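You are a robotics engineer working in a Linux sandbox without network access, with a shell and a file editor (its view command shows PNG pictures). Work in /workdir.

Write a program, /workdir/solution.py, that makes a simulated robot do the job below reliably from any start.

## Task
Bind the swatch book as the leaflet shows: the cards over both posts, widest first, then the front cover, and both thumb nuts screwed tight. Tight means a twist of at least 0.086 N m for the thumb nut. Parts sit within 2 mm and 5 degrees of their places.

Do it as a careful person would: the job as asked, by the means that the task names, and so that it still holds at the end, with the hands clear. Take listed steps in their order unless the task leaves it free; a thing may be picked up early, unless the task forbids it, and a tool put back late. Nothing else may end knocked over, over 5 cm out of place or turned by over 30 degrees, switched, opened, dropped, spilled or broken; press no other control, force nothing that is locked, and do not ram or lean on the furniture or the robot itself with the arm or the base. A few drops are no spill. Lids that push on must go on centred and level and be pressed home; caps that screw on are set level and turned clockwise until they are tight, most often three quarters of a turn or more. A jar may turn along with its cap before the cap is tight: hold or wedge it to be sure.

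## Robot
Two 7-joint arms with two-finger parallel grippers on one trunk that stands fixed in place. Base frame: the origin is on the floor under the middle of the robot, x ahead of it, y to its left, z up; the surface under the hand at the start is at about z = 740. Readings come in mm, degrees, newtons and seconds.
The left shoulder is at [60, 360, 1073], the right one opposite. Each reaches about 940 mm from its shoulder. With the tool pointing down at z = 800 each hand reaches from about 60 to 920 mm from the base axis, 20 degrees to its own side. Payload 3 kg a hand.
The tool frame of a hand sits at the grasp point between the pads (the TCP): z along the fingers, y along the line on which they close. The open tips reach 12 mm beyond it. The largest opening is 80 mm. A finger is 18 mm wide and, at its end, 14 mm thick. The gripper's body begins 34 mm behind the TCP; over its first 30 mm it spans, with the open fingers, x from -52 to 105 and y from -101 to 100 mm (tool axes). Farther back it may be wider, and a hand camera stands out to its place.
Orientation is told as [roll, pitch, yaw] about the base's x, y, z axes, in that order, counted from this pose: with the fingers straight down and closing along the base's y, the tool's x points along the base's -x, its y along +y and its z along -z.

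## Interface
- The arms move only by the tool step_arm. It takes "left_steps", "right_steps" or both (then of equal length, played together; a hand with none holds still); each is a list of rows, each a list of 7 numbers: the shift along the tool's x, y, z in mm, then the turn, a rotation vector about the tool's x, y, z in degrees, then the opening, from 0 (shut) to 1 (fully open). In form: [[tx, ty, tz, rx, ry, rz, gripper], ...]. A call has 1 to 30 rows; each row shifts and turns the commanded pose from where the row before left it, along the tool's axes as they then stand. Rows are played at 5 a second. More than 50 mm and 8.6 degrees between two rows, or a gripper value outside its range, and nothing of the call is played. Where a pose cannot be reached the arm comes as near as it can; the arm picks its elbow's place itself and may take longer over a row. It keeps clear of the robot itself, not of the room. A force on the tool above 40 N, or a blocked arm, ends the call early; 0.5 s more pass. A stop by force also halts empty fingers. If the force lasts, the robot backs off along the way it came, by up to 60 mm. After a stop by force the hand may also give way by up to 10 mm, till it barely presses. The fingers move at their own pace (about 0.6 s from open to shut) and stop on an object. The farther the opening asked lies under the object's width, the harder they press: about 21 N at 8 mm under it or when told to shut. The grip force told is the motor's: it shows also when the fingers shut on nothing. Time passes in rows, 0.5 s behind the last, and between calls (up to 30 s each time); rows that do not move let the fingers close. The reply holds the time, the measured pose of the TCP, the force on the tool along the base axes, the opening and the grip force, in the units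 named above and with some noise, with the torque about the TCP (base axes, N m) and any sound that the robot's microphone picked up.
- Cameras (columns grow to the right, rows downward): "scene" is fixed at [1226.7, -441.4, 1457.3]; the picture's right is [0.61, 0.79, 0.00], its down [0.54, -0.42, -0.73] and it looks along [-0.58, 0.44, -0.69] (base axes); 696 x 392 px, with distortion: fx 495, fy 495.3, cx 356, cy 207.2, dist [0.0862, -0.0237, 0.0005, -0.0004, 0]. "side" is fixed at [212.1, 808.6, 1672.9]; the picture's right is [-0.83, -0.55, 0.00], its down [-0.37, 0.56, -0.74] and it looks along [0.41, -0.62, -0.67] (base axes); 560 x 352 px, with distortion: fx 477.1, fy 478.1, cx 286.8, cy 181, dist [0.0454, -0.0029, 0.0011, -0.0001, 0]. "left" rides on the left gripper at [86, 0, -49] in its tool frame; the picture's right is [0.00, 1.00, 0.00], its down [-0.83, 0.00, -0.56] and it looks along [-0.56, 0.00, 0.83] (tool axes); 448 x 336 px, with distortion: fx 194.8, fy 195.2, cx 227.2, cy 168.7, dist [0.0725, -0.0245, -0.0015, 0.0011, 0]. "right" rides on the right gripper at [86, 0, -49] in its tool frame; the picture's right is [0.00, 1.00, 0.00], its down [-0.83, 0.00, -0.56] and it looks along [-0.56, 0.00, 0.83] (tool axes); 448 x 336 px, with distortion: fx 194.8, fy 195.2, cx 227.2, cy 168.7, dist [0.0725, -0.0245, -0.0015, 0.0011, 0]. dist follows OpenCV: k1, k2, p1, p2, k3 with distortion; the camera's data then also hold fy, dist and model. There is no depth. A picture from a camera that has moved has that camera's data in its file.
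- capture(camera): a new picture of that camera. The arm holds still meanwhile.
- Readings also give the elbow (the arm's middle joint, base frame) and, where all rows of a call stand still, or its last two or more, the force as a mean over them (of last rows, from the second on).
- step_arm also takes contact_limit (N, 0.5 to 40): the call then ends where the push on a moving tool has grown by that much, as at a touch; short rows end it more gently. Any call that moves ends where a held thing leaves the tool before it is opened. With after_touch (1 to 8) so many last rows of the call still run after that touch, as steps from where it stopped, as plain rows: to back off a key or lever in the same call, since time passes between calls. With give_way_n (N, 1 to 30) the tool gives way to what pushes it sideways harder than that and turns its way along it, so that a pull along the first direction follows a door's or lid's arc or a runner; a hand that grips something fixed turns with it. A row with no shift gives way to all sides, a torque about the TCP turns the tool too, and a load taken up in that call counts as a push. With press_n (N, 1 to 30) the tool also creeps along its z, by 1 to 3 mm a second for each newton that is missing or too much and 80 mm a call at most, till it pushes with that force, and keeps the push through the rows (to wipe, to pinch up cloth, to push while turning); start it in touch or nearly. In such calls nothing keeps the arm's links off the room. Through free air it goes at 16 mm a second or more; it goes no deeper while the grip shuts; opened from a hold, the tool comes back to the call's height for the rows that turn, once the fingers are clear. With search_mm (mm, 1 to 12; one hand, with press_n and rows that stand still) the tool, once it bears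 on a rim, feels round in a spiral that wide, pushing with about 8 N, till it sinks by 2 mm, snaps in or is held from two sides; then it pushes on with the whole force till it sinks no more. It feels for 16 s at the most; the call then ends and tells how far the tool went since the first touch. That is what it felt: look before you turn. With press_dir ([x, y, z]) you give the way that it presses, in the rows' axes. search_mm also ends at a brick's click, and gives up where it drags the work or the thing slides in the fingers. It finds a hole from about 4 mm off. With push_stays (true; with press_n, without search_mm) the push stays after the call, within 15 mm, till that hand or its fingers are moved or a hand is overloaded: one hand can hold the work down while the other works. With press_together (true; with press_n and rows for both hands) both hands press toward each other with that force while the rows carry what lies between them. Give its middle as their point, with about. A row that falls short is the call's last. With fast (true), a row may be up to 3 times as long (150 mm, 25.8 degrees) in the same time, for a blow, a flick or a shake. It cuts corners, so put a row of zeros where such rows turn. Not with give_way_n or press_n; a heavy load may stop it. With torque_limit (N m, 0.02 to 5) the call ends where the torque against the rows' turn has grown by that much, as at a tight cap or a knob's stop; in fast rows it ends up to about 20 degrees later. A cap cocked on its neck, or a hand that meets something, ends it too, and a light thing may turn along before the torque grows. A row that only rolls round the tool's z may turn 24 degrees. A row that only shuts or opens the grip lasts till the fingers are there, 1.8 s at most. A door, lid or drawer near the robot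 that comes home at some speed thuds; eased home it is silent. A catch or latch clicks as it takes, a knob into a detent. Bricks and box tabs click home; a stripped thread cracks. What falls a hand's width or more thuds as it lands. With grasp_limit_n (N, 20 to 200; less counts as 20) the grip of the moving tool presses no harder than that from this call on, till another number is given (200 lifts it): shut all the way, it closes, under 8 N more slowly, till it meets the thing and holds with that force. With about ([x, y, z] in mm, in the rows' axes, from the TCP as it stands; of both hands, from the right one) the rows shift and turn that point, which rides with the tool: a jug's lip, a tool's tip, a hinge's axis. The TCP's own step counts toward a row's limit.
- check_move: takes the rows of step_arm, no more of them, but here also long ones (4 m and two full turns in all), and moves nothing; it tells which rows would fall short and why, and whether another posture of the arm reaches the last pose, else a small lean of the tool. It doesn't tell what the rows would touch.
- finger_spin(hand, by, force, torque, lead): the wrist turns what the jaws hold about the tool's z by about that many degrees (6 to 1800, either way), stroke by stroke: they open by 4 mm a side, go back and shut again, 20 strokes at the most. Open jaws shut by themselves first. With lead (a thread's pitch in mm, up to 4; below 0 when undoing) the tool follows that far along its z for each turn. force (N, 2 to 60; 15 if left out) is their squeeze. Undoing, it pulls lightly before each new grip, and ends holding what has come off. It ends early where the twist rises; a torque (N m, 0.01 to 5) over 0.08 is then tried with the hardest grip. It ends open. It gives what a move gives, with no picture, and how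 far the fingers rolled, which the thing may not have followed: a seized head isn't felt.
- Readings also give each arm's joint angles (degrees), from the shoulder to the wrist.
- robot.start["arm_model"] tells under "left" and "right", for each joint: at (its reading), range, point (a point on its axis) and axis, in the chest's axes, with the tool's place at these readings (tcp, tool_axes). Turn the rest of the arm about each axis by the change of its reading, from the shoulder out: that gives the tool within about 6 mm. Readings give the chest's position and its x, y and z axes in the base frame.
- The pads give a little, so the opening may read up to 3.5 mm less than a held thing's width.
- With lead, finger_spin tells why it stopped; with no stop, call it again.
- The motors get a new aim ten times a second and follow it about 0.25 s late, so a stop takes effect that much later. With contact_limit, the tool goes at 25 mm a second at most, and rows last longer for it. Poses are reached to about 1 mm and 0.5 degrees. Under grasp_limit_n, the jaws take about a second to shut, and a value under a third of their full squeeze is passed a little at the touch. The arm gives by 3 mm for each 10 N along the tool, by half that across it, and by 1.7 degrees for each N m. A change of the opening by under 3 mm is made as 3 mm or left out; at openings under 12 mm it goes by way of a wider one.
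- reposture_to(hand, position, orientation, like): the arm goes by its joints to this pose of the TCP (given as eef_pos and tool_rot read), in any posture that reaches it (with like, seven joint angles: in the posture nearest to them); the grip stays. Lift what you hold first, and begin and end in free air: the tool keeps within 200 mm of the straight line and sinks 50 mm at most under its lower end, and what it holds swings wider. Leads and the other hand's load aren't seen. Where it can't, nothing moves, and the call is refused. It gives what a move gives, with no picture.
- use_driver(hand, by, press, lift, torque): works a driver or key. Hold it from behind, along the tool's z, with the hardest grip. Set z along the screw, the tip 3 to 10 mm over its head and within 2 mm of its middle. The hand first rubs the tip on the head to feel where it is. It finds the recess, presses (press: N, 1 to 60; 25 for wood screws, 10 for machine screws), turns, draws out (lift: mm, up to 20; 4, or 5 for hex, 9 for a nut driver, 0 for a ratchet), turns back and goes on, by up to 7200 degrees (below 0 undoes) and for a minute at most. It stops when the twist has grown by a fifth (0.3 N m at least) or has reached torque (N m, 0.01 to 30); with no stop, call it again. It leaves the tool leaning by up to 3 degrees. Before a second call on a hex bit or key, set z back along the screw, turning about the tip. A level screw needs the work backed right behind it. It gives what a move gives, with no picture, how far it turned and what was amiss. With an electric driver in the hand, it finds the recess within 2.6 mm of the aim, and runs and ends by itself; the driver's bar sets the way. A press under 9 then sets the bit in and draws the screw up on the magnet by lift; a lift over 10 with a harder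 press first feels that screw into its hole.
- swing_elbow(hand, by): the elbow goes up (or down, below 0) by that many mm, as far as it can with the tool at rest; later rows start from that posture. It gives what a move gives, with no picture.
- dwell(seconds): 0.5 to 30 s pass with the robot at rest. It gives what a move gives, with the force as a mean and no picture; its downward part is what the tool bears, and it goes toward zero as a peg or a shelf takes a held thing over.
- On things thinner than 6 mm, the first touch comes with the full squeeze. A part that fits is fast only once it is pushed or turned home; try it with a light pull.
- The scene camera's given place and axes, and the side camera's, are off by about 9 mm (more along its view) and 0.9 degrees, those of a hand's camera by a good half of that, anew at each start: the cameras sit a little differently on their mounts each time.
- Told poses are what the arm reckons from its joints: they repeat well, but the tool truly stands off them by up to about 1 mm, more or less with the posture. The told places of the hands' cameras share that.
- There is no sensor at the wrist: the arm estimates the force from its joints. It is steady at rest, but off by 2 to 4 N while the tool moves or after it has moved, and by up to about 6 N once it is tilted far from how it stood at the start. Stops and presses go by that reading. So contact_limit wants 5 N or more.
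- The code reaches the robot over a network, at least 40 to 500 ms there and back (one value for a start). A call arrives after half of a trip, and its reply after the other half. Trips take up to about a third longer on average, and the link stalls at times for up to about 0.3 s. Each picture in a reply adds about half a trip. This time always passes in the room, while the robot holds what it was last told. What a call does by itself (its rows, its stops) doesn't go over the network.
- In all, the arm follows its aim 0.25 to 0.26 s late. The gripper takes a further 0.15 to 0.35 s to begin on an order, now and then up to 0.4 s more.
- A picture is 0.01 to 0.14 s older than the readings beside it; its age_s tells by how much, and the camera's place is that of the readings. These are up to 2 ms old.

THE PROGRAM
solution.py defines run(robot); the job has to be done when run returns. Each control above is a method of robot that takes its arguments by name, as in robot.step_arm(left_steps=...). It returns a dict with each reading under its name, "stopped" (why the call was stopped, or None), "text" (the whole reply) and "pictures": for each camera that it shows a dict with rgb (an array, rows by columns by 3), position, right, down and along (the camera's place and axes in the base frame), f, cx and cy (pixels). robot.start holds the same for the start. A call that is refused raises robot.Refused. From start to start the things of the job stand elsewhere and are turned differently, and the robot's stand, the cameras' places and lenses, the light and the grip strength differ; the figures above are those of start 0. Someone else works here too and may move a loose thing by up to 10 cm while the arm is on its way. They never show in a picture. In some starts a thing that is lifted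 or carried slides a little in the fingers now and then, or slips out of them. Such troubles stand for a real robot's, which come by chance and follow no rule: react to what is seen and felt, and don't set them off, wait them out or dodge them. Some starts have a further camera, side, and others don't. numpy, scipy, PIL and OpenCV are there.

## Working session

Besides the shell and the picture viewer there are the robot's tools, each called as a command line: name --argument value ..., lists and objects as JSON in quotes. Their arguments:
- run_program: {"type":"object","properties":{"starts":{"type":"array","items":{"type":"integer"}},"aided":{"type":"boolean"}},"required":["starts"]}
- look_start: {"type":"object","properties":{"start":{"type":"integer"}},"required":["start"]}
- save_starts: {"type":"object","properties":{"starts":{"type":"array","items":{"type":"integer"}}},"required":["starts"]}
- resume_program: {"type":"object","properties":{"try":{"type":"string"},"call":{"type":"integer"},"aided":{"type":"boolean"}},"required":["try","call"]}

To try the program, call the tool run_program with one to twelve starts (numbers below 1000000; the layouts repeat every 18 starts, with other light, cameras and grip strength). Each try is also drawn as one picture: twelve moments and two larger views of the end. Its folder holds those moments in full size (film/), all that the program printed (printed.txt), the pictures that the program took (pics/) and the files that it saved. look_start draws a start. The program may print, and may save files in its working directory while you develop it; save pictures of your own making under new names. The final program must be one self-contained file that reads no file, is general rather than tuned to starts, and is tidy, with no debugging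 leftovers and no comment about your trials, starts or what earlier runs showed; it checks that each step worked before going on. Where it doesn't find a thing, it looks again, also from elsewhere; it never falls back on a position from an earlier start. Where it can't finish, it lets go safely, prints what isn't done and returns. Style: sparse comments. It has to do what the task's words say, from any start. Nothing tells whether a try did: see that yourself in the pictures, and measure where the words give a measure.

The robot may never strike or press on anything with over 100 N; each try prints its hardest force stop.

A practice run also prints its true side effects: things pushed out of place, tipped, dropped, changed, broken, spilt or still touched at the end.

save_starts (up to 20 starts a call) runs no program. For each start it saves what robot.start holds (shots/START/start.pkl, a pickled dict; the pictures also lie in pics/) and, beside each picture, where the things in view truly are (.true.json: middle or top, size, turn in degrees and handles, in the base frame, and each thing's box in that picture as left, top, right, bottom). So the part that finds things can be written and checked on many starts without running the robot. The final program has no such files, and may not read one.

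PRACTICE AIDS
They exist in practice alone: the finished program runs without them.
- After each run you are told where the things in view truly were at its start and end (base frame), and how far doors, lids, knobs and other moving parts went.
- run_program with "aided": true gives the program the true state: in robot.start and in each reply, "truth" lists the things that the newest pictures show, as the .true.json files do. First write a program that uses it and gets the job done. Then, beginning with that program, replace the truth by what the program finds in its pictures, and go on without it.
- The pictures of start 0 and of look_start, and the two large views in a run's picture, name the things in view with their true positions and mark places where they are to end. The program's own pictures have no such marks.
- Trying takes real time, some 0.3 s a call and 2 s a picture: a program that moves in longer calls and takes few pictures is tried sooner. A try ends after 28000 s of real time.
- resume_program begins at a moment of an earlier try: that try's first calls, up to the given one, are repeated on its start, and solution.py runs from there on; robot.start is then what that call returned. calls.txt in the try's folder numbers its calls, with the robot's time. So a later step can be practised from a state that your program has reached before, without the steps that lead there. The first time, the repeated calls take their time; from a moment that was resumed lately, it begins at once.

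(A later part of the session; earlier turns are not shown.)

```bash
cd /workdir; cat dev/build.sh; wc -l dev/*.py; cat dev/p_core.py
```

```text
cd /workdir/dev
if [ "$1" = final ]; then cat p_core.py p_move.py p_vis.py p_job.py | grep -v '#DEV' > ../solution.py
else cat p_core.py p_move.py p_vis.py p_job.py p_dev.py $1 > ../solution.py; fi
cat p_core.py p_move.py p_vis.py p_job.py p_dev.py > /tmp/lib.py
python3 -m pyflakes ../solution.py 2>/dev/null; python3 -m py_compile ../solution.py && wc -l ../solution.py
    36 dev/base0.py
    10 dev/crop.py
     7 dev/mont.py
   175 dev/p_core.py
    18 dev/p_dev.py
    28 dev/p_fault.py
   526 dev/p_job.py
    58 dev/p_move.py
    19 dev/p_plan.py
    90 dev/p_truthrun.py
   366 dev/p_vis.py
    11 dev/show.py
  1134 dev/sol_v1.py
    18 dev/t_card.py
    19 dev/t_card2.py
    24 dev/t_nut.py
    12 dev/t_run.py
    12 dev/t_spot.py
    31 dev/t_vis.py
    42 dev/vis0.py
  2636 total
"""Binds a swatch book: cards over two posts, widest first, then the front cover and two thumb nuts."""
import itertools

import cv2
import numpy as np
from scipy import ndimage
from scipy.optimize import least_squares
from scipy.spatial.transform import Rotation

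WIDTHS = (58, 53, 48, 43, 38, 32)  # five cards and the front cover; all sizes in mm
LENGTH, THICKNESS = 150.0, 3.0
HOLE_X, HOLE_INSET, HOLE_RADIUS = 52.0, 12.0, 3.1
BACK_WIDTH, BACK_THICKNESS, CRADLE_PLAY = 64.0, 4.0, 0.2
POST_HEIGHT, NUT_WIDTH, NUT_HEIGHT = 26.0, 20.0, 12.0
POST_SHAPE, NUT_SHAPE = (2.1, 8.7), (9.15, 10.8)  # radius and height of what shows as brass
NUT_SINK, PITCH = 4.0, 0.7  # how far a nut drops over its post, and its thread
TABLE, MAT_THICKNESS = 740.0, 6.0
RISER, CRADLE = (124.0, 22.0, 8.0), (175.0, 89.0)
SQUEEZE = 25.0  # N
IMPOSSIBLE = 1000.0

UP = np.array([0.0, 0.0, 1.0])
DOWNWARD = np.diag([-1.0, 1.0, -1.0, 1.0])


class Trouble(Exception):
    """A step that could not be done."""


# ---------------------------------------------------------------- geometry

def frame(axes, origin):
    pose = np.eye(4)
    pose[:3, :3], pose[:3, 3] = axes, origin
    return pose


def shift(x=0.0, y=0.0, z=0.0):
    return frame(np.eye(3), (x, y, z))


def turn(x=0.0, y=0.0, z=0.0):
    return frame(cv2.Rodrigues(np.radians([x, y, z]).astype(float))[0], (0, 0, 0))


def nudge(six):
    return shift(*six[:3]) @ turn(*six[3:])


def hover(point, yaw=0.0, lean=0.0):
    """A tool pose with the fingers down; leaning raises the hand's camera."""
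    return shift(*point) @ turn(z=yaw) @ turn(y=lean) @ DOWNWARD


def inverse(pose):
    return frame(pose[:3, :3].T, -pose[:3, :3].T @ pose[:3, 3])


def apply(pose, points):
    return np.asarray(points, float) @ pose[:3, :3].T + pose[:3, 3]


def turn_of(pose):
    return np.degrees(Rotation.from_matrix(pose[:3, :3]).as_rotvec())


def heading(pose):
    return np.degrees(np.arctan2(pose[1, 0], pose[0, 0]))


def tilt(pose):
    return np.degrees(np.arccos(np.clip(pose[2, 2], -1, 1)))


def wrap(angle):
    return (angle + 180) % 360 - 180


def norm(vector):
    return float(np.linalg.norm(vector))


def apart(a, b):
    """The level distance between two poses."""
    return norm((a - b)[:2, 3])


def unit(vector):
    return vector / (np.linalg.norm(vector, axis=-1, keepdims=True) + 1e-12)


# ---------------------------------------------------------------- arms

class Arm:
    """One arm. `aim` follows the commanded pose, `pose` is the measured one."""

    def __init__(self, robot, side):
        self.robot, self.side = robot, side
        self.sign = 1 if side == "left" else -1
        model = robot.start["arm_model"][side]
        joints = np.array(model["point"])
        self.shoulder = joints[0] + robot.start["chest position"]
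        self.upper, self.fore = norm(joints[3] - joints[0]), norm(joints[4] - joints[3])
        self.crook = np.arccos(abs(unit(joints[4] - joints[3]) @ model["axis"][4]))
        hand = np.array(model["tcp"]) - joints[4]
        self.hand_length = abs(hand @ model["tool_axes"][2])
        self.hand_offset = np.sqrt(hand @ hand - self.hand_length ** 2)
        self.roll_range = model["range"][6]
        self.read(robot.start)
        self.aim = self.pose
        self.opening = min(80.0, self.gap)
        lens = robot.start["pictures"][side]
        axes = Rotation.from_matrix(np.c_[lens["right"], lens["down"], lens["along"]]).as_matrix()
        self.mount = self.told_mount = inverse(self.pose) @ frame(axes, lens["position"])
        self.balance = np.ones(3, np.float32)
        self.book = None
        self.load, self.hold = None, None

    def read(self, reply):
        axes = Rotation.from_euler("xyz", reply[self.side + "_tool_rot"], degrees=True).as_matrix()
        self.pose = frame(axes, reply[self.side + "_eef_pos"]) @ DOWNWARD
        self.force = np.array(reply[self.side + "_contact_force"])
        self.gap = reply[self.side + "_finger_gap"]
        self.reply = reply

    def posture(self, pose):
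        """With the elbow up: the reach to spare (mm), the wrist's bend and its roll (degrees)."""
        along = pose[:3, 2]
        flange = pose[:3, 3] - self.hand_length * along - self.shoulder
        forearm = unit(flange)
        for _ in range(3):
            out = unit(forearm - along * (forearm @ along))
            wrist = flange - self.hand_offset * out
            span = norm(wrist)
            line = wrist / span
            cosine = (span ** 2 + self.fore ** 2 - self.upper ** 2) / (2 * span * self.fore)
            dip = np.arccos(np.clip(cosine, -1, 1)) + self.crook
            forearm = np.cos(dip) * line - np.sin(dip) * unit(UP - line * line[2])
        roll = self.sign * np.degrees(np.arctan2(-out @ pose[:3, 1], -out @ pose[:3, 0]))
        middle = np.mean(self.roll_range)
        return self.upper + self.fore - span, np.degrees(np.arccos(forearm @ along)), middle + wrap(roll - middle)

    def strain(self, pose):
        """A cost that grows toward the arm's limits."""
        spare, bend, roll = self.posture(pose)
        margin = min(spare, bend - 10, roll - self.roll_range[0], self.roll_range[1] - roll)
        return 0.03 * max(0.0, 22 - margin) ** 2 + IMPOSSIBLE * (margin < 5)

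    def bearing(self, point):
        way = point - self.shoulder
        return np.degrees(np.arctan2(way[1], way[0]))

    def rows(self, start, end, step, swing):
        spin = turn_of(inverse(start) @ end)
        way = end[:3, 3] - start[:3, 3]
        count = max(1, int(np.ceil(max(norm(way) / step, norm(spin) / swing))))
        return [[*((start @ turn(*spin * i / count))[:3, :3].T @ way / count), *spin / count] for i in range(count)]

    def move(self, *poses, opening=None, step=45.0, swing=8.0, rest=2, **options):
        """Goes through the poses; returns why it stopped early, or None."""
        if opening is not None:
            self.opening = float(np.clip(opening, 0, 80))
        path = [self.aim, *poses]
        rows = [row for a, b in zip(path, poses) for row in self.rows(a, b, step, swing)] + [[0] * 6] * rest
        rows = [[*map(float, row), self.opening / 80] for row in rows]
        for i in range(0, len(rows), 30):
            self.read(self.robot.step_arm(**{self.side + "_steps": rows[i:i + 30]}, **options))
            stop = self.reply["stopped"] or ("out of reach" if "out of reach" in self.reply["text"] else None)
            log_move(self, path[-1], options)  #DEV
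            if stop:
                self.aim = self.pose
                return stop
        self.aim = path[-1]
        return None
```

```bash
cd /workdir; cat dev/p_move.py dev/p_vis.py
```

```text
    def within_reach(self, pose, spare=12.0):
        """The pose, drawn level toward the shoulder as far as needed."""
        inward = unit((self.shoulder - pose[:3, 3]) * [1, 1, 0])
        for _ in range(8):
            pose = shift(*inward * max(0.0, spare - self.posture(pose)[0])) @ pose
        return pose

    def route(self, goal, height):
        """Up to the height, across with the wrist rolling inside its range, and down to the goal."""
        start, end = (shift(z=max(0.0, height - pose[2, 3])) @ pose for pose in (self.aim, goal))
        rolled = self.sign * (self.posture(end)[2] - self.posture(start)[2])
        yaw = rolled + wrap(heading(end) - heading(start) - rolled)
        lean = turn_of(inverse(turn(z=yaw) @ start) @ end)
        way = end[:3, 3] - start[:3, 3]
        count = max(1, int(np.ceil(max(norm(way) / 40, (abs(yaw) + norm(lean)) / 7.5))))
        across = [frame((turn(z=yaw * k) @ start @ turn(*lean * k))[:3, :3], start[:3, 3] + way * k)
                  for k in np.arange(1, count) / count]
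        return [start, *(self.within_reach(pose, 6) for pose in across), end, goal]

    def go(self, *poses, **options):
        """A move through free air."""
        stop = self.move(*poses, **options)
        if stop and stop != "out of reach":
            raise Trouble(f"the {self.side} arm was stopped: {stop}")

    def settle(self, goal):
        """Goes to the goal and takes out most of the level error that remains."""
        self.go(goal, contact_limit=12)
        for _ in range(2):
            if apart(self.pose, goal) > 0.5:
                self.aim = shift(*np.clip(0.7 * (self.pose - goal)[:2, 3], -1.5, 1.5)) @ goal
                self.go(goal)

    def rise(self, by, **options):
        self.go(shift(z=by) @ self.aim, step=12, **options)

    def park(self):
        home = hover((480, 400 * self.sign, TABLE + 220))
        if norm((self.aim - home)[:3, 3]) > 20:
            self.go(*self.route(home, TABLE + 110))

    def look(self):
        reply = self.robot.capture(camera=self.side)
        keep(self, reply)  #DEV
        return View(self, reply["pictures"][self.side])

    def grasp(self, part):
        self.move(opening=part.width - 8, rest=5, grasp_limit_n=SQUEEZE)
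        in_hand = inverse(self.pose) @ part.pose
        in_hand[1, 3] = 0
        self.load, self.hold = part, inverse(in_hand)
        if not part.width - 5.5 < self.gap < part.width + 3:
            raise Trouble("the grasp failed")

    def release(self):
        part, self.load = self.load, None
        part.pose = self.pose @ inverse(self.hold)
        self.move(opening=max(self.gap, part.width) + 14, rest=4)

# ---------------------------------------------------------------- pictures

FINGER = [(x, y, z) for x in (-10, 10) for y, z in ((0, 12), (14, 12), (0, -6), (27, -30), (27, -42), (2, -42))]


class View:
    """A picture of a hand camera, with the tool pose that it was taken at."""

    def __init__(self, arm, picture):
        self.arm, self.lens = arm, picture
        self.tool, self.gap = arm.pose, arm.gap
        self.rgb = picture["rgb"].astype(np.float32)

    @property
    def camera(self):
        return self.tool @ self.arm.mount

    def project(self, points, camera=None):
        local = apply(inverse(self.camera if camera is None else camera), points)
        depth = np.maximum(local[..., 2], 1.0)
        x, y = local[..., 0] / depth, local[..., 1] / depth
        k1, k2, p1, p2, k3 = self.lens.get("dist", np.zeros(5))
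        r2 = np.minimum(x * x + y * y, 2.6)
        gain = 1 + r2 * (k1 + r2 * (k2 + r2 * k3))
        u = x * gain + 2 * p1 * x * y + p2 * (r2 + 2 * x * x)
        v = y * gain + 2 * p2 * x * y + p1 * (r2 + 2 * y * y)
        return np.stack([self.lens["f"] * u + self.lens["cx"],
                         self.lens.get("fy", self.lens["f"]) * v + self.lens["cy"]], -1)

    def colours(self, pixels):
        """Colours at the pixels, balanced so that the mat is grey."""
        grid = np.clip(pixels, -9, 9999).astype(np.float32).reshape(len(pixels), -1, 2)
        found = cv2.remap(self.rgb, grid, None, cv2.INTER_CUBIC, borderMode=cv2.BORDER_REPLICATE)
        return np.clip(found, 0, 255).reshape(*pixels.shape[:-1], 3) * self.arm.balance

    def colours_at(self, points):
        pixels = self.project(points)
        return self.colours(pixels)[self.sees(pixels)]

    def sees(self, pixels):
        """Which pixels lie in the picture and clear of the gripper."""
        rows, columns = self.rgb.shape[:2]
        free = np.zeros((rows, columns), np.uint8)
        palm = self.project(apply(self.tool, [12, 0, -32]))[1]
        free[4:int(min(rows, palm)) - 4, 4:-4] = 1
        for side in (-1, 1):
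            finger = apply(self.tool, (np.array(FINGER) + [0, self.gap / 2, 0]) * [1, side, 1])
            hull = cv2.convexHull(np.round(self.project(finger)).astype(np.int32))
            cv2.fillConvexPoly(free, hull, 0)
            cv2.polylines(free, [hull], True, 0, 3)
        u, v = np.moveaxis(np.round(np.clip(pixels, 0, [columns - 1, rows - 1])).astype(int), -1, 0)
        return free[v, u] > 0

    def edges(self, points, normals, reach, likeness):
        """The outline near each model point: its pixel, whether it is in sight, and whether it was found."""
        start = self.project(points)
        steps = np.arange(-reach - 2.5, reach + 2.6, 0.5)
        line = start[:, None] + normals[:, None] * steps[:, None]
        sideways = normals[:, None, ::-1] * [1, -1]
        profile = sum(self.colours(line + k * sideways) for k in (-1, 0, 1)) / 3
        like = likeness(profile)
        if likeness is like_brass:
            profile = 100 * yellowness(profile)[..., None]
        slope = 2 * np.linalg.norm(ndimage.gaussian_filter1d(profile, 1.3, axis=1, order=1), axis=2)
        before, here, after = slope[:, 3:-5], slope[:, 4:-4], slope[:, 5:-3]
        score = np.sqrt(here) * like[:, :-8] * (1 - 0.7 * like[:, 8:]) * (here >= before) * (here > after) * (here > 6)
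        best = np.arange(len(points)), score.argmax(1)
        fine = 0.25 * (before - after)[best] / np.minimum((before - 2 * here + after)[best], -1e-6)
        found = start + normals * (steps[4:-4][best[1]] + np.clip(fine, -0.5, 0.5))[:, None]
        in_sight = self.sees(start)
        return found, in_sight, in_sight & self.sees(found) & (score[best] > 0.8)

    def from_above(self, centre, half, scale):
        """The picture laid onto the centre's level; returns it with the mask of what is seen and its first corner."""
        corner = np.array(centre[:2]) - half
        x, y = np.meshgrid(*(low + np.arange(0, 2 * half, scale) for low in corner))
        pixels = self.project(np.stack([x, y, np.full_like(x, centre[2])], -1))
        return cv2.GaussianBlur(self.colours(pixels), (0, 0), 0.8), self.sees(pixels), corner


def tint(colours):
    logs = np.log(np.asarray(colours) + 20)
    return logs - logs.mean(-1, keepdims=True)


def like_colour(colour):
    hue, strength = unit(tint(colour)), norm(tint(colour))

    def likeness(colours):
        change = tint(colours) - tint(colour)
        fading = change @ hue
        shading = np.log((colours.mean(-1) + 20) / (colour.mean() + 20))
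        distance = (((change ** 2).sum(-1) - fading ** 2) / (0.11 + 0.04 * strength) ** 2
                    + (fading / (0.12 + 0.35 * strength)) ** 2 + (shading / (0.4 + strength)) ** 2)
        return 1 / (1 + distance ** 2)
    return likeness


def yellowness(colours):
    return tint(colours) @ [0.5, 0.5, -1.0]


def like_brass(colours):
    yellow = yellowness(colours)
    redness = tint(colours) @ [1.0, -1.0, 0.0] / np.maximum(yellow, 0.1)
    return np.clip((yellow - 0.25) / 0.4, 0, 1) * np.clip((0.45 - abs(redness - 0.33)) / 0.15, 0, 1)


def patches(view, centre, half, scale, masks_of):
    """Yields the middle, length, width, direction and fullness of the box round each patch of each mask."""
    flat, seen, corner = view.from_above(centre, half, scale)
    for mask in masks_of(flat):
        mask = cv2.morphologyEx((mask & seen).astype(np.uint8), cv2.MORPH_OPEN, np.ones((3, 3)))
        for contour in cv2.findContours(mask, cv2.RETR_LIST, cv2.CHAIN_APPROX_SIMPLE)[0]:
            middle, (a, b), angle = cv2.minAreaRect(contour)
            if a * b * scale ** 2 > 150 and cv2.contourArea(contour, True) < 0:
                yield (np.r_[corner + scale * np.array(middle), centre[2]], scale * (max(a, b) + 0.5),
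                       scale * (min(a, b) + 0.5), angle + 90 * (b > a), cv2.contourArea(cv2.convexHull(contour)) / (a * b))


def solve(residuals, count):
    return least_squares(residuals, np.zeros(count), max_nfev=12, ftol=1e-4).x


def softened(misses, scale):
    return np.sign(misses) * scale * np.sqrt(np.log1p((misses / scale) ** 2))


def fit_outline(views, outline, likeness, doubt, reaches):
    """Fits a model to its outline in the views.

    outline(view, values) gives the points as a function of the values, and their outward normals in the picture.
    doubt is how far each value may be from zero. Returns the values and the share of the outline that agrees.
    """
    values, doubt = np.zeros(len(doubt)), np.array(doubt, float)
    for reach in reaches:
        seen, in_sight = [], 0
        for view in views:
            points, normals = outline(view, values)
            found, visible, good = view.edges(points(values), normals, reach, likeness)
            seen.append((view, points, found[good], normals[good], good))
            in_sight += max(visible.sum(), 0.4 * len(visible))

        def misses(trial):
            return np.concatenate([((view.project(points(trial)[good]) - found) * normals).sum(1)
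                                   for view, points, found, normals, good in seen])
        values = values + solve(lambda step: np.r_[softened(misses(values + step), reach / 4), (values + step) / doubt],
                                len(doubt))
    return values, (abs(misses(values)) < 0.9).sum() / in_sight


# ---------------------------------------------------------------- cards

RIM = np.array([(u, s, 0, s) for s in (-1, 1) for u in np.linspace(-0.96, 0.96, 30)]
               + [(s, u, s, 0) for s in (-1, 1) for u in np.linspace(-0.85, 0.85, 14)])
OUTWARD = np.c_[RIM[:, 2:], np.zeros(len(RIM))]
BY_STRIPS = (abs(RIM[:, :2]) < [0.85, 0.75]).any(1)
RING = np.array([(np.cos(a), np.sin(a), 0) for a in np.radians(np.arange(0, 360, 15))])
FACE = np.array([(s * u, v, 0) for s in (-1, 1) for u in (0.56, 0.62, 0.8, 0.88) for v in (-0.6, -0.3, 0, 0.3, 0.6)])


class Part:
    """A loose thing. Its pose is the middle of its top; a card's has x along it and y toward the holes."""

    def __init__(self, pose, length, width, colour=None, trust=1.0):
        self.pose, self.length, self.width, self.colour = pose, length, width, colour
        self.trust, self.measured, self.lost = trust, False, False


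def holes(pose, width, height=0.0):
    return apply(pose, [(end * HOLE_X, width / 2 - HOLE_INSET, height) for end in (-1, 1)])


def face_colour(view, pose, width):
    colours = view.colours_at(apply(pose, FACE * [LENGTH / 2, width / 2, 0]))
    return np.median(colours, 0) if len(colours) else np.full(3, 255.0)


def rim(width, beyond=0.0):
    return np.c_[RIM[:, :2] * [LENGTH / 2, width / 2] + beyond * RIM[:, 2:], np.zeros(len(RIM))]


def seen_normals(view, pose, points, outward):
    along = view.project(apply(pose, points + np.cross(UP, outward))) - view.project(apply(pose, points))
    return unit(along[:, ::-1] * [-1, 1])


def fit_card(view, pose, width, doubt, reaches=(12, 7, 3, 1.5), with_holes=True):
    """Refines a card's pose and width; doubt is for x, y, z, the three turns and the width."""
    def top_edges(wide):
        return np.vstack([rim(wide), *(hole + HOLE_RADIUS * RING for hole in holes(np.eye(4), wide))])

    def outline(view, values):
        now, top = pose @ nudge(values[:6]), top_edges(width + values[6])
        sight = apply(inverse(now), view.camera[:3, 3]) - top
        wall = (sight * outward).sum(1) / sight[:, 2]
        used = (np.arange(len(top)) < len(RIM)) | (with_holes & (wall < 0.15))
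        below = THICKNESS * np.outer(wall > 0, UP)
        return (lambda trial: apply(pose @ nudge(trial[:6]), (top_edges(width + trial[6]) - below)[used]),
                seen_normals(view, now, top[used], outward[used]))
    outward = np.vstack([OUTWARD, -RING, -RING])
    values, share = fit_outline([view], outline, like_colour(face_colour(view, pose, width)), doubt, reaches)
    return pose @ nudge(values[:6]), width + values[6], share


def with_holes_ahead(view, pose, width, height=0.0):
    """The pose or its half turn, whichever has its holes where the face is interrupted."""
    def contrast(trial):
        total = 0.0
        for hole in holes(trial, width, height):
            inner, outer = (view.colours_at(hole + radius * RING @ trial[:3, :3].T) for radius in (1.5, 7.0))
            if len(inner) and len(outer):
                total += np.linalg.norm(inner - np.median(outer, 0), axis=1).mean()
        return total
    return max((pose, pose @ turn(z=180)), key=contrast)


def dark_masks(flat):
    return (flat.max(-1) < level for level in (30, 40, 52, 66, 82, 100, 120, 145))


def card_masks(flat):
    tints = tint(flat)
    for angle in np.radians(np.arange(0, 360, 45)):
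        strength = tints @ unit(np.cos(angle - np.radians([0, 120, 240])))
        yield from (strength > level for level in (0.12, 0.22, 0.34, 0.48, 0.65))
    yield from dark_masks(flat)


def card_shapes(view, centre, half):
    """Yields the rough pose, width and colour of each card-shaped patch that stands out from its surroundings."""
    boxes = [box for box in patches(view, centre, half, 2.0, card_masks)
             if abs(box[1] - LENGTH) < 35 and 20 < box[2] < 80 and box[4] > 0.75]
    tried = []
    for middle, length, width, angle, _ in sorted(boxes, key=lambda box: abs(box[1] - LENGTH)):
        if all(norm(middle - other) > 5 for other in tried):
            tried.append(middle)
            pose = shift(*middle) @ turn(z=angle)
            colour = face_colour(view, pose, width)
            around = view.colours_at(apply(pose, rim(width, 12)))
            if len(around) and like_colour(colour)(around).mean() < 0.4:
                yield pose, width, colour


def spot_cards(view, centre, half):
    """The cards that lie level at the centre's height."""
    for pose, width, colour in card_shapes(view, centre, half):
        pose, width, share = fit_card(view, pose, width, (10, 10, 2, 1.5, 1, 10, 10), (4, 2.5, 1.5), with_holes=False)
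        if share > 0.5 and 27 < width < 63:
            yield Part(with_holes_ahead(view, pose, width), LENGTH, width, colour, share)


def refind(view, card):
    """Updates the card from the view, however it lies in it; tells whether it is there."""
    def guesses():
        yield card.pose
        yield card.pose @ turn(z=180)
        for pose, _, colour in card_shapes(view, card.pose[:3, 3], 220):
            if likeness(colour) > 0.08:
                yield from (pose @ turn(z=flip) @ turn(x=roll) for roll in (0, -22, 22) for flip in (0, 180))
    likeness, best, found = like_colour(card.colour), 0.6, None
    for guess in guesses():
        pose, width, share = fit_card(view, guess, card.width, (10, 10, 10, 8, 8, 10, 0.02 if card.measured else 3))
        colour = face_colour(view, pose, width)
        if share > best and likeness(colour) > 0.08:
            best, found = share, (pose, card.width if card.measured else width, colour)
        if best > 0.86:
            break
    log('refind', round(best, 2), found and (fmt(found[0]), round(found[1], 1)))  #DEV
    if found:
        card.pose, card.width, card.colour = found
    return found is not None


def spot_back_cover(view, height):
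    """The dark back cover between the pale strips of its cradle: its pose, or None."""
    ahead = view.camera[:3, 3] + 300 * view.camera[:3, 2]
    boxes = [box for box in patches(view, (*ahead[:2], height), 420, 2.0, dark_masks)
             if abs(box[1] - LENGTH) < 20 and abs(box[2] - BACK_WIDTH) < 13 and box[4] > 0.85]
    for middle, _, _, angle, _ in sorted(boxes, key=lambda box: abs(box[1] - LENGTH) + abs(box[2] - BACK_WIDTH)):
        pose = shift(*middle) @ turn(z=angle)
        face, strips, mat = (view.colours_at(apply(pose, rim(BACK_WIDTH, out)[BY_STRIPS])) for out in (-12, 6, 28))
        if min(len(face), len(strips), len(mat)) > 0.5 * BY_STRIPS.sum():
            face, strips, mat = (np.median(colours, 0) for colours in (face, strips, mat))
            if face.max() < 0.8 * mat.max() and strips[0] > 1.1 * mat[0] and yellowness(strips) > yellowness(mat) + 0.05:
                return pose
    return None


def back_cover_edges(view, pose):
    """Points of the back cover's rim with the pixels that they are seen at, and the normals there."""
    points = rim(BACK_WIDTH, CRADLE_PLAY)[BY_STRIPS]
    normals = seen_normals(view, pose, points, OUTWARD[BY_STRIPS])
    likeness = like_colour(face_colour(view, pose, BACK_WIDTH))

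    def placed(values):
        return apply(pose @ nudge(values), points)
    values, _ = fit_outline([view], lambda *_: (placed, normals), likeness, (20, 20, 20, 2, 2, 10), (12, 6, 3))
    found, _, good = view.edges(placed(values), normals, 1.5, likeness)
    return view, points[good], found[good], normals[good]


def calibrate(arm, sightings, book):
    """Fits the camera's place on the hand and the back cover's pose; returns the pose and the share that agrees."""
    def moved(values):
        return arm.told_mount @ nudge(values[:6]), book @ shift(*values[6:9]) @ turn(z=values[9])

    def misses(mount, pose):
        return np.concatenate([((view.project(apply(pose, points), view.tool @ mount) - found) * normals).sum(1)
                               for view, points, found, normals in sightings])
    values, doubt = np.zeros(10), np.array([6, 6, 6, 0.7, 0.7, 0.7, 50, 50, 4, 20])
    for scale in (20, 2, 0.6, 0.4):
        if scale < 1 and abs(values[8]) < 4:
            doubt[8] = 0.1
        values = values + solve(lambda step: np.r_[softened(misses(*moved(values + step)), scale),
                                                   (values + step) / doubt], 10)
    arm.mount, pose = moved(values)
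    return pose, np.mean(abs(misses(arm.mount, pose)) < 0.9)


# ---------------------------------------------------------------- nuts and posts

def fit_brass(views, top, shape, doubt, reaches=(7, 4, 2)):
    """Refines the middle of the top of an upright brass cylinder; shape is its radius and height."""
    body = np.vstack([shape[0] * RING, shape[0] * RING - shape[1] * UP])

    def outline(view, values):
        pixels = view.project(top + values + body)
        hull = cv2.convexHull(pixels.astype(np.float32), returnPoints=False)[:, 0]
        loop = np.r_[hull, hull[0]]
        sides = np.diff(pixels[loop], axis=0)
        run = np.r_[0, np.cumsum(np.linalg.norm(sides, axis=1))]
        marks = (np.arange(48) + 0.5) / 48 * run[-1]
        points = np.stack([np.interp(marks, run, column) for column in body[loop].T], 1)
        return lambda trial: top + trial + points, unit(sides[np.searchsorted(run, marks) - 1, ::-1] * [1, -1])
    values, share = fit_outline(views, outline, like_brass, doubt, reaches)
    return top + values, share


def fit_nut(views, top, doubt, heights, least=0.55):
    """The top of a nut at about one of these heights over the given point, or None."""
    top, share = max((fit_brass(views, top + height * UP, NUT_SHAPE, (doubt, doubt, 5)) for height in heights),
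                     key=lambda fit: fit[1])
    log('nut', top, round(share, 2))  #DEV
    return top if share > least else None


def spot_nuts(view, centre, half):
    """The nuts whose tops are at about the centre's height."""
    def masks(flat):
        yellow = yellowness(flat) * (like_brass(flat) > 0)
        return (yellow > level for level in (0.3, 0.45, 0.6, 0.8, 1.0))
    tried = []
    for middle, length, width, _, _ in patches(view, centre - UP * NUT_HEIGHT / 2, half, 1.5, masks):
        if 12 < width < 30 and 15 < length < 52 and all(norm(middle - other) > 3 for other in tried):
            tried.append(middle)
            top, share = fit_brass([view], middle + UP * NUT_HEIGHT / 2, NUT_SHAPE, (8, 8, 1), (4, 2.5, 1.5))
            face = view.colours_at(top + 5 * RING)
            if share > 0.45 and len(face) and yellowness(face).max() > 0.7:
                yield Part(shift(*top), NUT_WIDTH, NUT_WIDTH, trust=share + 0.3)


def posts_show(view, book):
    tips = [view.colours_at(post + RING) for post in holes(book, BACK_WIDTH, POST_HEIGHT - 1.5)]
    return all(like_brass(colours).mean() > 0.3 for colours in tips if len(colours))
```

```bash
cd /workdir; sed -n 1,330p dev/p_job.py
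```

```text
# ---------------------------------------------------------------- grips

PALM = np.array([(x, y, -34) for x in np.linspace(-45, 100, 8) for y in np.linspace(-95, 95, 11)])
TURNING_LEAN = -16.0


def tip_depth(lean):
    return 12.2 * np.cos(np.radians(lean)) + 8.6 * abs(np.sin(np.radians(lean)))


def fingertips(inner, outer):
    """Points on the ends of both fingers, between two widths."""
    return np.array([[(x, side * y / 2, 12.2) for x in (-8.6, 0, 8.6) for y in np.linspace(inner, outer, 6)]
                     for side in (-1, 1)])


def card_hold(flip, lean, along, roll, bite):
    """The tool in a card's frame, for a grip across its long edges."""
    return turn(x=roll) @ turn(z=flip) @ hover((along, 0, tip_depth(lean) - bite), 0, lean)


def nut_hold(yaw, lean=TURNING_LEAN):
    """The tool relative to the top of a nut."""
    return hover((0, 0, tip_depth(lean) - 10 - 3 * np.cos(np.radians(lean))), yaw, lean) @ shift(z=-3)


def cheapest(options, further_cost):
    """Of (cost, option) pairs, the one whose cost is least with the further cost added."""
    best = (np.inf, None)
    for cost, option in sorted(options, key=lambda entry: entry[0]):
        if cost >= best[0]:
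            break
        cost += further_cost(option)
        if cost < best[0]:
            best = (cost, option)
    return best


# ---------------------------------------------------------------- the job

VANTAGES = (((676, 190, 250), 0), ((600, 70, 200), 15), ((700, 300, 190), 15), ((560, 250, 300), 5))


class Binder:
    def __init__(self, robot):
        self.arms = [Arm(robot, side) for side in ("left", "right")]
        self.vantages = itertools.cycle(VANTAGES)
        self.mat = TABLE + MAT_THICKNESS
        self.book = None
        self.cards, self.nuts, self.risers, self.stack = [], [], [], []

    def bring(self, arm, pose, opening=80):
        for other in self.arms:
            if other is not arm:
                other.park()
        pose = arm.within_reach(pose, 6)
        arm.go(*arm.route(pose, self.mat + 60), opening=opening)
        if norm((arm.pose - pose)[:3, 3]) > 2 or norm(turn_of(inverse(pose) @ arm.pose)) > 0.8:
            arm.aim = arm.pose
            arm.go(pose)

    def look_from(self, arm, pose, opening=80):
        self.bring(arm, pose, opening)
        return arm.look()

    def look_down(self, arm, point, height):
        yaw = arm.bearing(point)
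        return self.look_from(arm, hover((*point[:2], self.mat + height), yaw, 12))

    def ground(self, without):
        """A function that gives the height of whatever lies under points."""
        boxes = [(self.book, CRADLE)]
        boxes += [(shift(*post), (6, 6)) for post in holes(self.book, BACK_WIDTH, POST_HEIGHT)]
        boxes += [(shift(z=-THICKNESS) @ riser, RISER[:2]) for riser in self.risers]
        boxes += [(part.pose, (part.length, part.width)) for part in self.cards + self.nuts + self.stack
                  if part is not without and part.trust > 0.75]
        frames = np.array([inverse(pose)[:2] for pose, _ in boxes])
        tops, halves = np.array([pose[2, 3] for pose, _ in boxes]), np.array([size for _, size in boxes]) / 2

        def height(points, margin):
            local = np.einsum("bij,pj->pbi", frames[..., :3], points) + frames[..., 3]
            return np.where((abs(local) < halves + margin).all(2), tops, self.mat).max(1)
        return height

    def let_go(self):
        """Sets down whatever is held and lifts the hands."""
        for arm in self.arms:
            part = arm.load
            if part:
                if arm.gap > part.width - 5.5:
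                    drop = (arm.pose @ inverse(arm.hold))[2, 3] - self.mat
                    arm.move(shift(z=-drop) @ arm.aim, step=2, contact_limit=6)
                arm.release()
            if arm.pose[2, 3] < self.mat + 70:
                arm.move(shift(z=self.mat + 80 - arm.pose[2, 3]) @ arm.aim, step=12)
            if part:
                part.pose = shift(*part.pose[:2, 3], self.mat + NUT_HEIGHT) @ turn(z=heading(part.pose))
                part.lost = True

    # ------------------------------------------------------------ finding things

    def overview(self):
        (x, y, height), lean = next(self.vantages)
        return [self.look_from(arm, hover((x, y * arm.sign, TABLE + height), 0, lean)) for arm in self.arms]

    def find_book(self):
        views = self.overview()
        found = [spot_back_cover(view, self.mat + BACK_THICKNESS) for view in views]
        found = [pose for pose in found if pose is not None]
        if not found:
            raise Trouble("the back cover was not found")
        for arm in reversed(self.arms):
            self.measure_book(arm, found[0][:3, 3])
        self.mat = self.book[2, 3] - BACK_THICKNESS
        self.take_stock(views)
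        self.risers = [card.pose for card in self.cards if card.trust > 0.75]

    def measure_book(self, arm, middle):
        """Looks at the back cover from several sides, which also tells how the hand's camera sits and sees colour."""
        sightings, book = [], None
        for y, height, yaw, lean in ((0, 75, -70, -5), (0, 100, 0, 0), (20, 75, 80, 25), (20, 52, 95, 25)):
            view = self.look_from(arm, hover(middle + [0, y * arm.sign, height], yaw * arm.sign, lean))
            pose = spot_back_cover(view, middle[2])
            if pose is not None:
                book = pose if book is None or pose[:3, 0] @ book[:3, 0] > 0 else pose @ turn(z=180)
                sightings.append(back_cover_edges(view, book))
        book, share = calibrate(arm, sightings, book) if len(sightings) >= 3 else (None, 0)
        log('calibrated', arm.side, len(sightings), round(share, 2), book is not None and fmt(book), (inverse(arm.told_mount) @ arm.mount)[:3, 3])  #DEV
        if share < 0.8:
            arm.mount = arm.told_mount
            raise Trouble("the back cover could not be measured")
        view = sightings[-1][0]
        mat = np.median(view.colours_at(apply(book, rim(BACK_WIDTH, 30))), 0)
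        arm.balance = arm.balance * mat.mean() / mat
        self.book = arm.book = with_holes_ahead(view, book, BACK_WIDTH, POST_HEIGHT * 0.7)
        self.stack = [Part(self.book, LENGTH, BACK_WIDTH, face_colour(view, book, BACK_WIDTH))]

    def take_stock(self, views):
        cards, nuts = [], []
        for view in views:
            centre = np.r_[view.tool[:2, 3], self.mat]
            cards += spot_cards(view, centre + UP * (RISER[2] + THICKNESS), 340)
            nuts += spot_nuts(view, centre + UP * NUT_HEIGHT, 340)
        self.note(self.cards, [card for card in cards if apart(card.pose, self.book) > 25], 22)
        self.note(self.nuts, nuts, 14)
        log('stock', [(fmt(c.pose), round(c.width), round(float(c.trust), 2)) for c in self.cards + self.nuts])  #DEV

    def note(self, known, seen, spacing):
        """Adds the parts that are new, loose and in front of the leaflet."""
        taken = [shift(*post) for post in holes(self.book, BACK_WIDTH)]
        for part in sorted(seen, key=lambda part: -part.trust):
            along, across, _ = apply(inverse(self.book), part.pose[:3, 3])
            if abs(along) < 520 and -260 < across < 135 and all(
                    apart(part.pose, other) > spacing for other in taken + [other.pose for other in known]):
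                known.append(part)

    def side_views(self, arm, top):
        above = shift(*top[:2], max(top[2] + 26, self.mat + 56))
        return [self.look_from(arm, above @ nut_hold(arm.bearing(top) + side), 60) for side in (-42, 42)]

    def follow_book(self, arm):
        """Takes the book's place anew from the top of the stack."""
        top = self.stack[-1]
        before = top.pose = self.over_posts(arm, top.width, (len(self.stack) - 1) * THICKNESS)
        top.measured = True
        if all(refind(self.look_down(arm, top.pose[:3, 3], height), top) for height in (170, 80)):
            turned = (heading(top.pose) - heading(before) + 90) % 180 - 90
            moved = shift(*top.pose[:2, 3]) @ turn(z=turned) @ shift(*-before[:2, 3])
            self.book = moved @ self.book
            for each in self.arms:
                each.book = moved @ each.book
            log('book', fmt(arm.book))  #DEV

    # ------------------------------------------------------------ cards

    def over_posts(self, arm, width, height, tip=0.0, pitch=0.0):
        return (arm.book @ shift(0, BACK_WIDTH / 2 - HOLE_INSET, height) @ turn(tip, pitch)
                @ shift(y=HOLE_INSET - width / 2))

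    def threaded(self, arm, card, height):
        """Whether both holes are round their posts, and no higher than that."""
        off = holes(card.pose, card.width) - holes(arm.book, BACK_WIDTH, height)
        log('threaded?', off.round(1).tolist())  #DEV
        return np.linalg.norm(off[:, :2], axis=1).max() < 3 and off[:, 2].max() < 0

    def seated(self, arm, card):
        return self.threaded(arm, card, len(self.stack) * THICKNESS + 2.2)

    def free_risers(self, card):
        """Poses for the card on the risers that are free, with costs; those near the book come first."""
        return [(40 + 0.1 * apart(riser, self.book) + abs(tip), riser @ turn(z=flip) @ turn(x=tip))
                for riser in self.risers for flip in (0, 180) for tip in (0, -5, 5)
                if all(apart(riser, other.pose) > 60 for other in self.cards if other.trust > 0.75 and not (
                    other is card and any(arm.load is card for arm in self.arms)))]

    def destinations(self, arm, card):
        return [(0.8 * abs(tip) + 2 * abs(pitch), self.over_posts(arm, card.width, POST_HEIGHT - 4.5, tip, pitch))
                for tip in (0, 2, 3.5, 5) for pitch in (0, -2, 2)] + self.free_risers(card)

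    def plan_card(self, card, present=None):
        """The arm, the tool pose and the opening to grip the card with, so that it can be brought on."""
        ground = self.ground(card)
        goals = {arm: self.destinations(arm, card) for arm in self.arms}
        bite = min(9.5, POST_HEIGHT - len(self.stack) * THICKNESS)
        pads = fingertips(card.width, card.width)
        ends = {play: fingertips(card.width + 3, card.width + play + 28).reshape(-1, 3) for play in (14, 7)}

        def lowered(option):
            _, play, *hold = option
            pose = card.pose @ card_hold(*hold, bite)
            tips = apply(pose, ends[play])
            pose = shift(z=max(0.0, (ground(tips, 1) + 0.6 - tips[:, 2]).max())) @ pose
            return pose, -apply(inverse(card.pose) @ pose, pads)[..., 2].min(1)

        def further_cost(option):
            arm, lean = option[0], option[3]
            pose, bites = lowered(option)
            palm, shallow = apply(pose, PALM), max(0.0, 6 - bites.min())
            cost = (arm.strain(pose) + 4 * max(0.0, (ground(palm, 8) + 2 - palm[:, 2]).max())
                    + 0.3 * (bite - bites.min()) + shallow * (shallow + 0.25 * abs(lean))
                    + 5 * max(0.0, bites.max() - 15) + 200 * (bites.min() < 1.2))
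            if cost > IMPOSSIBLE:
                return cost + IMPOSSIBLE
            hold = inverse(card.pose) @ pose
            return cost + cheapest(goals[arm], lambda goal: arm.strain(goal @ hold))[0]
        rolls = (0, 2.5, -2.5, 4.5, -4.5) if abs(card.pose[2, 1]) < 0.06 else (0, 5, -5, 10, -10, 15, -15)
        options = [(0.1 * abs(lean - 24) + 0.05 * abs(along - 20) + 0.7 * abs(roll) + 0.5 * (14 - play)
                    + 3 * (arm is not present), (arm, play, flip, lean, along, roll))
                   for arm, play, flip, lean, along, roll in itertools.product(
                       self.arms, ends, (0, 180), (-10, 0, 8, 16, 24, 30, 35), (-30, -10, 5, 20, 30, 38), rolls)]
        t0 = time.time()  #DEV
        cost, option = cheapest(options, further_cost)
        log('plan', round(cost, 1), option[0].side, option[1:], lowered(option)[1], round(time.time() - t0, 1))  #DEV
        if cost > IMPOSSIBLE:
            return None
        pose, bites = lowered(option)
        return option[0], shift(z=-1.2 * (bites.min() < 5)) @ pose, card.width + option[1]

    def search(self, card):
        """Looks for the card from high over its last place, then from elsewhere."""
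        arm = min(self.arms, key=lambda arm: norm(card.pose[:3, 3] - arm.shoulder))
        card.lost = False
        if not (refind(self.look_down(arm, card.pose[:3, 3], 150), card)
                or any(refind(view, card) for _ in range(2) for view in self.overview())):
            self.cards.remove(card)

    def reach_card(self, width):
        """Brings a hand over the card of that width; returns the card and the plan for gripping it."""
        arm, seen = None, None
        for _ in range(12):
            likely = [card for card in self.cards if abs(card.width - width) < (1 if card.measured else 9)]
            card = min(likely, key=lambda card: abs(card.width - width) - 25 * card.trust, default=None)
            if card is None:
                self.take_stock(self.overview())
                continue
            if card.lost:
                self.search(card)
                continue
            plan = self.plan_card(card, arm)
            if plan is None:
                self.cards.remove(card)
                continue
            if card is seen and plan[0] is arm and apart(plan[1], arm.pose) < 45 and plan[1][:3, 1] @ arm.pose[:3, 1] > 0.9:
                return card, plan
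            arm, seen = plan[0], None
            card.lost = not refind(self.look_from(arm, shift(z=50) @ plan[1]), card)
            if not card.lost:
                known = min(WIDTHS, key=lambda known: abs(known - card.width))
                card.width = known if abs(known - card.width) < 2.5 else card.width
                card.measured, card.trust, seen = True, 1.1, card
        raise Trouble("it was not found within reach")

    def held_card(self, arm):
        """Measures how the card lies in the fingers; returns the view."""
        card, view = arm.load, arm.look()
        card.pose, _, share = fit_card(view, arm.pose @ inverse(arm.hold), card.width, (2, 2, 3, 3, 5, 2, 0.02))
        log('held', round(share, 2), fmt(card.pose), 'slid', fmt(arm.hold @ inverse(arm.pose) @ card.pose))  #DEV
        if arm.gap < card.width - 5.5 or (share < 0.6 and not refind(view, card)):
            raise Trouble("the card slipped")
        arm.hold = inverse(card.pose) @ arm.pose
        return view

    def thread_card(self, arm):
        """Lowers the held card over both posts; tells whether that worked."""
        card = arm.load
        for offset in ((0, 0), (0, 0), (0, 0), (1.4, 0), (-1.4, 0), (0, 1.4), (0, -1.4)):
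            cost, goal = cheapest(self.destinations(arm, card), lambda goal: arm.strain(goal @ arm.hold))
            if cost > IMPOSSIBLE or apart(goal, arm.book) > 40:
                return False
            goal = shift(*offset) @ goal @ arm.hold
            if apart(goal, arm.pose) > 15:
                arm.go(*arm.route(shift(z=22) @ goal, arm.aim[2, 3]))
            else:
                tips = apply(goal, fingertips(card.width, card.width + 12))[..., 2].min()
                short = max(0.0, self.stack[-1].pose[2, 3] + 0.5 - tips)
                arm.settle(shift(z=11) @ goal)
                arm.move(shift(z=short - 11) @ arm.aim, step=2, contact_limit=6)
                view = self.held_card(arm)
                if self.threaded(arm, card, POST_HEIGHT + 1.5):
                    if posts_show(view, arm.book):
                        return True
                    arm.rise(22)
                    return False
                arm.go(shift(z=22) @ goal, step=6)
            self.held_card(arm)
        return False

    def set_aside(self, arm):
        cost, goal = cheapest(self.free_risers(arm.load), lambda goal: arm.strain(goal @ arm.hold))
        if cost > IMPOSSIBLE:
            raise Trouble("there is no place for the card")
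        goal = goal @ arm.hold
        arm.go(*arm.route(shift(z=25) @ goal, arm.aim[2, 3]))
        arm.move(shift(z=0.5) @ goal, step=3, contact_limit=6)
        arm.release()
        arm.rise(40)

    def bind_card(self, width):
        for _ in range(3):
            card, (arm, pose, opening) = self.reach_card(width)
            if not self.seated(arm, card):
                self.pick(arm, card, pose, opening)
                arm.rise(max(self.mat + 47 - card.pose[2, 3], 14) + LENGTH / 2 * abs(card.pose[2, 0]))
                self.held_card(arm)
                if not self.thread_card(arm):
                    at_book = apart(card.pose, self.book) < 40
                    self.set_aside(arm)
                    if at_book:
```

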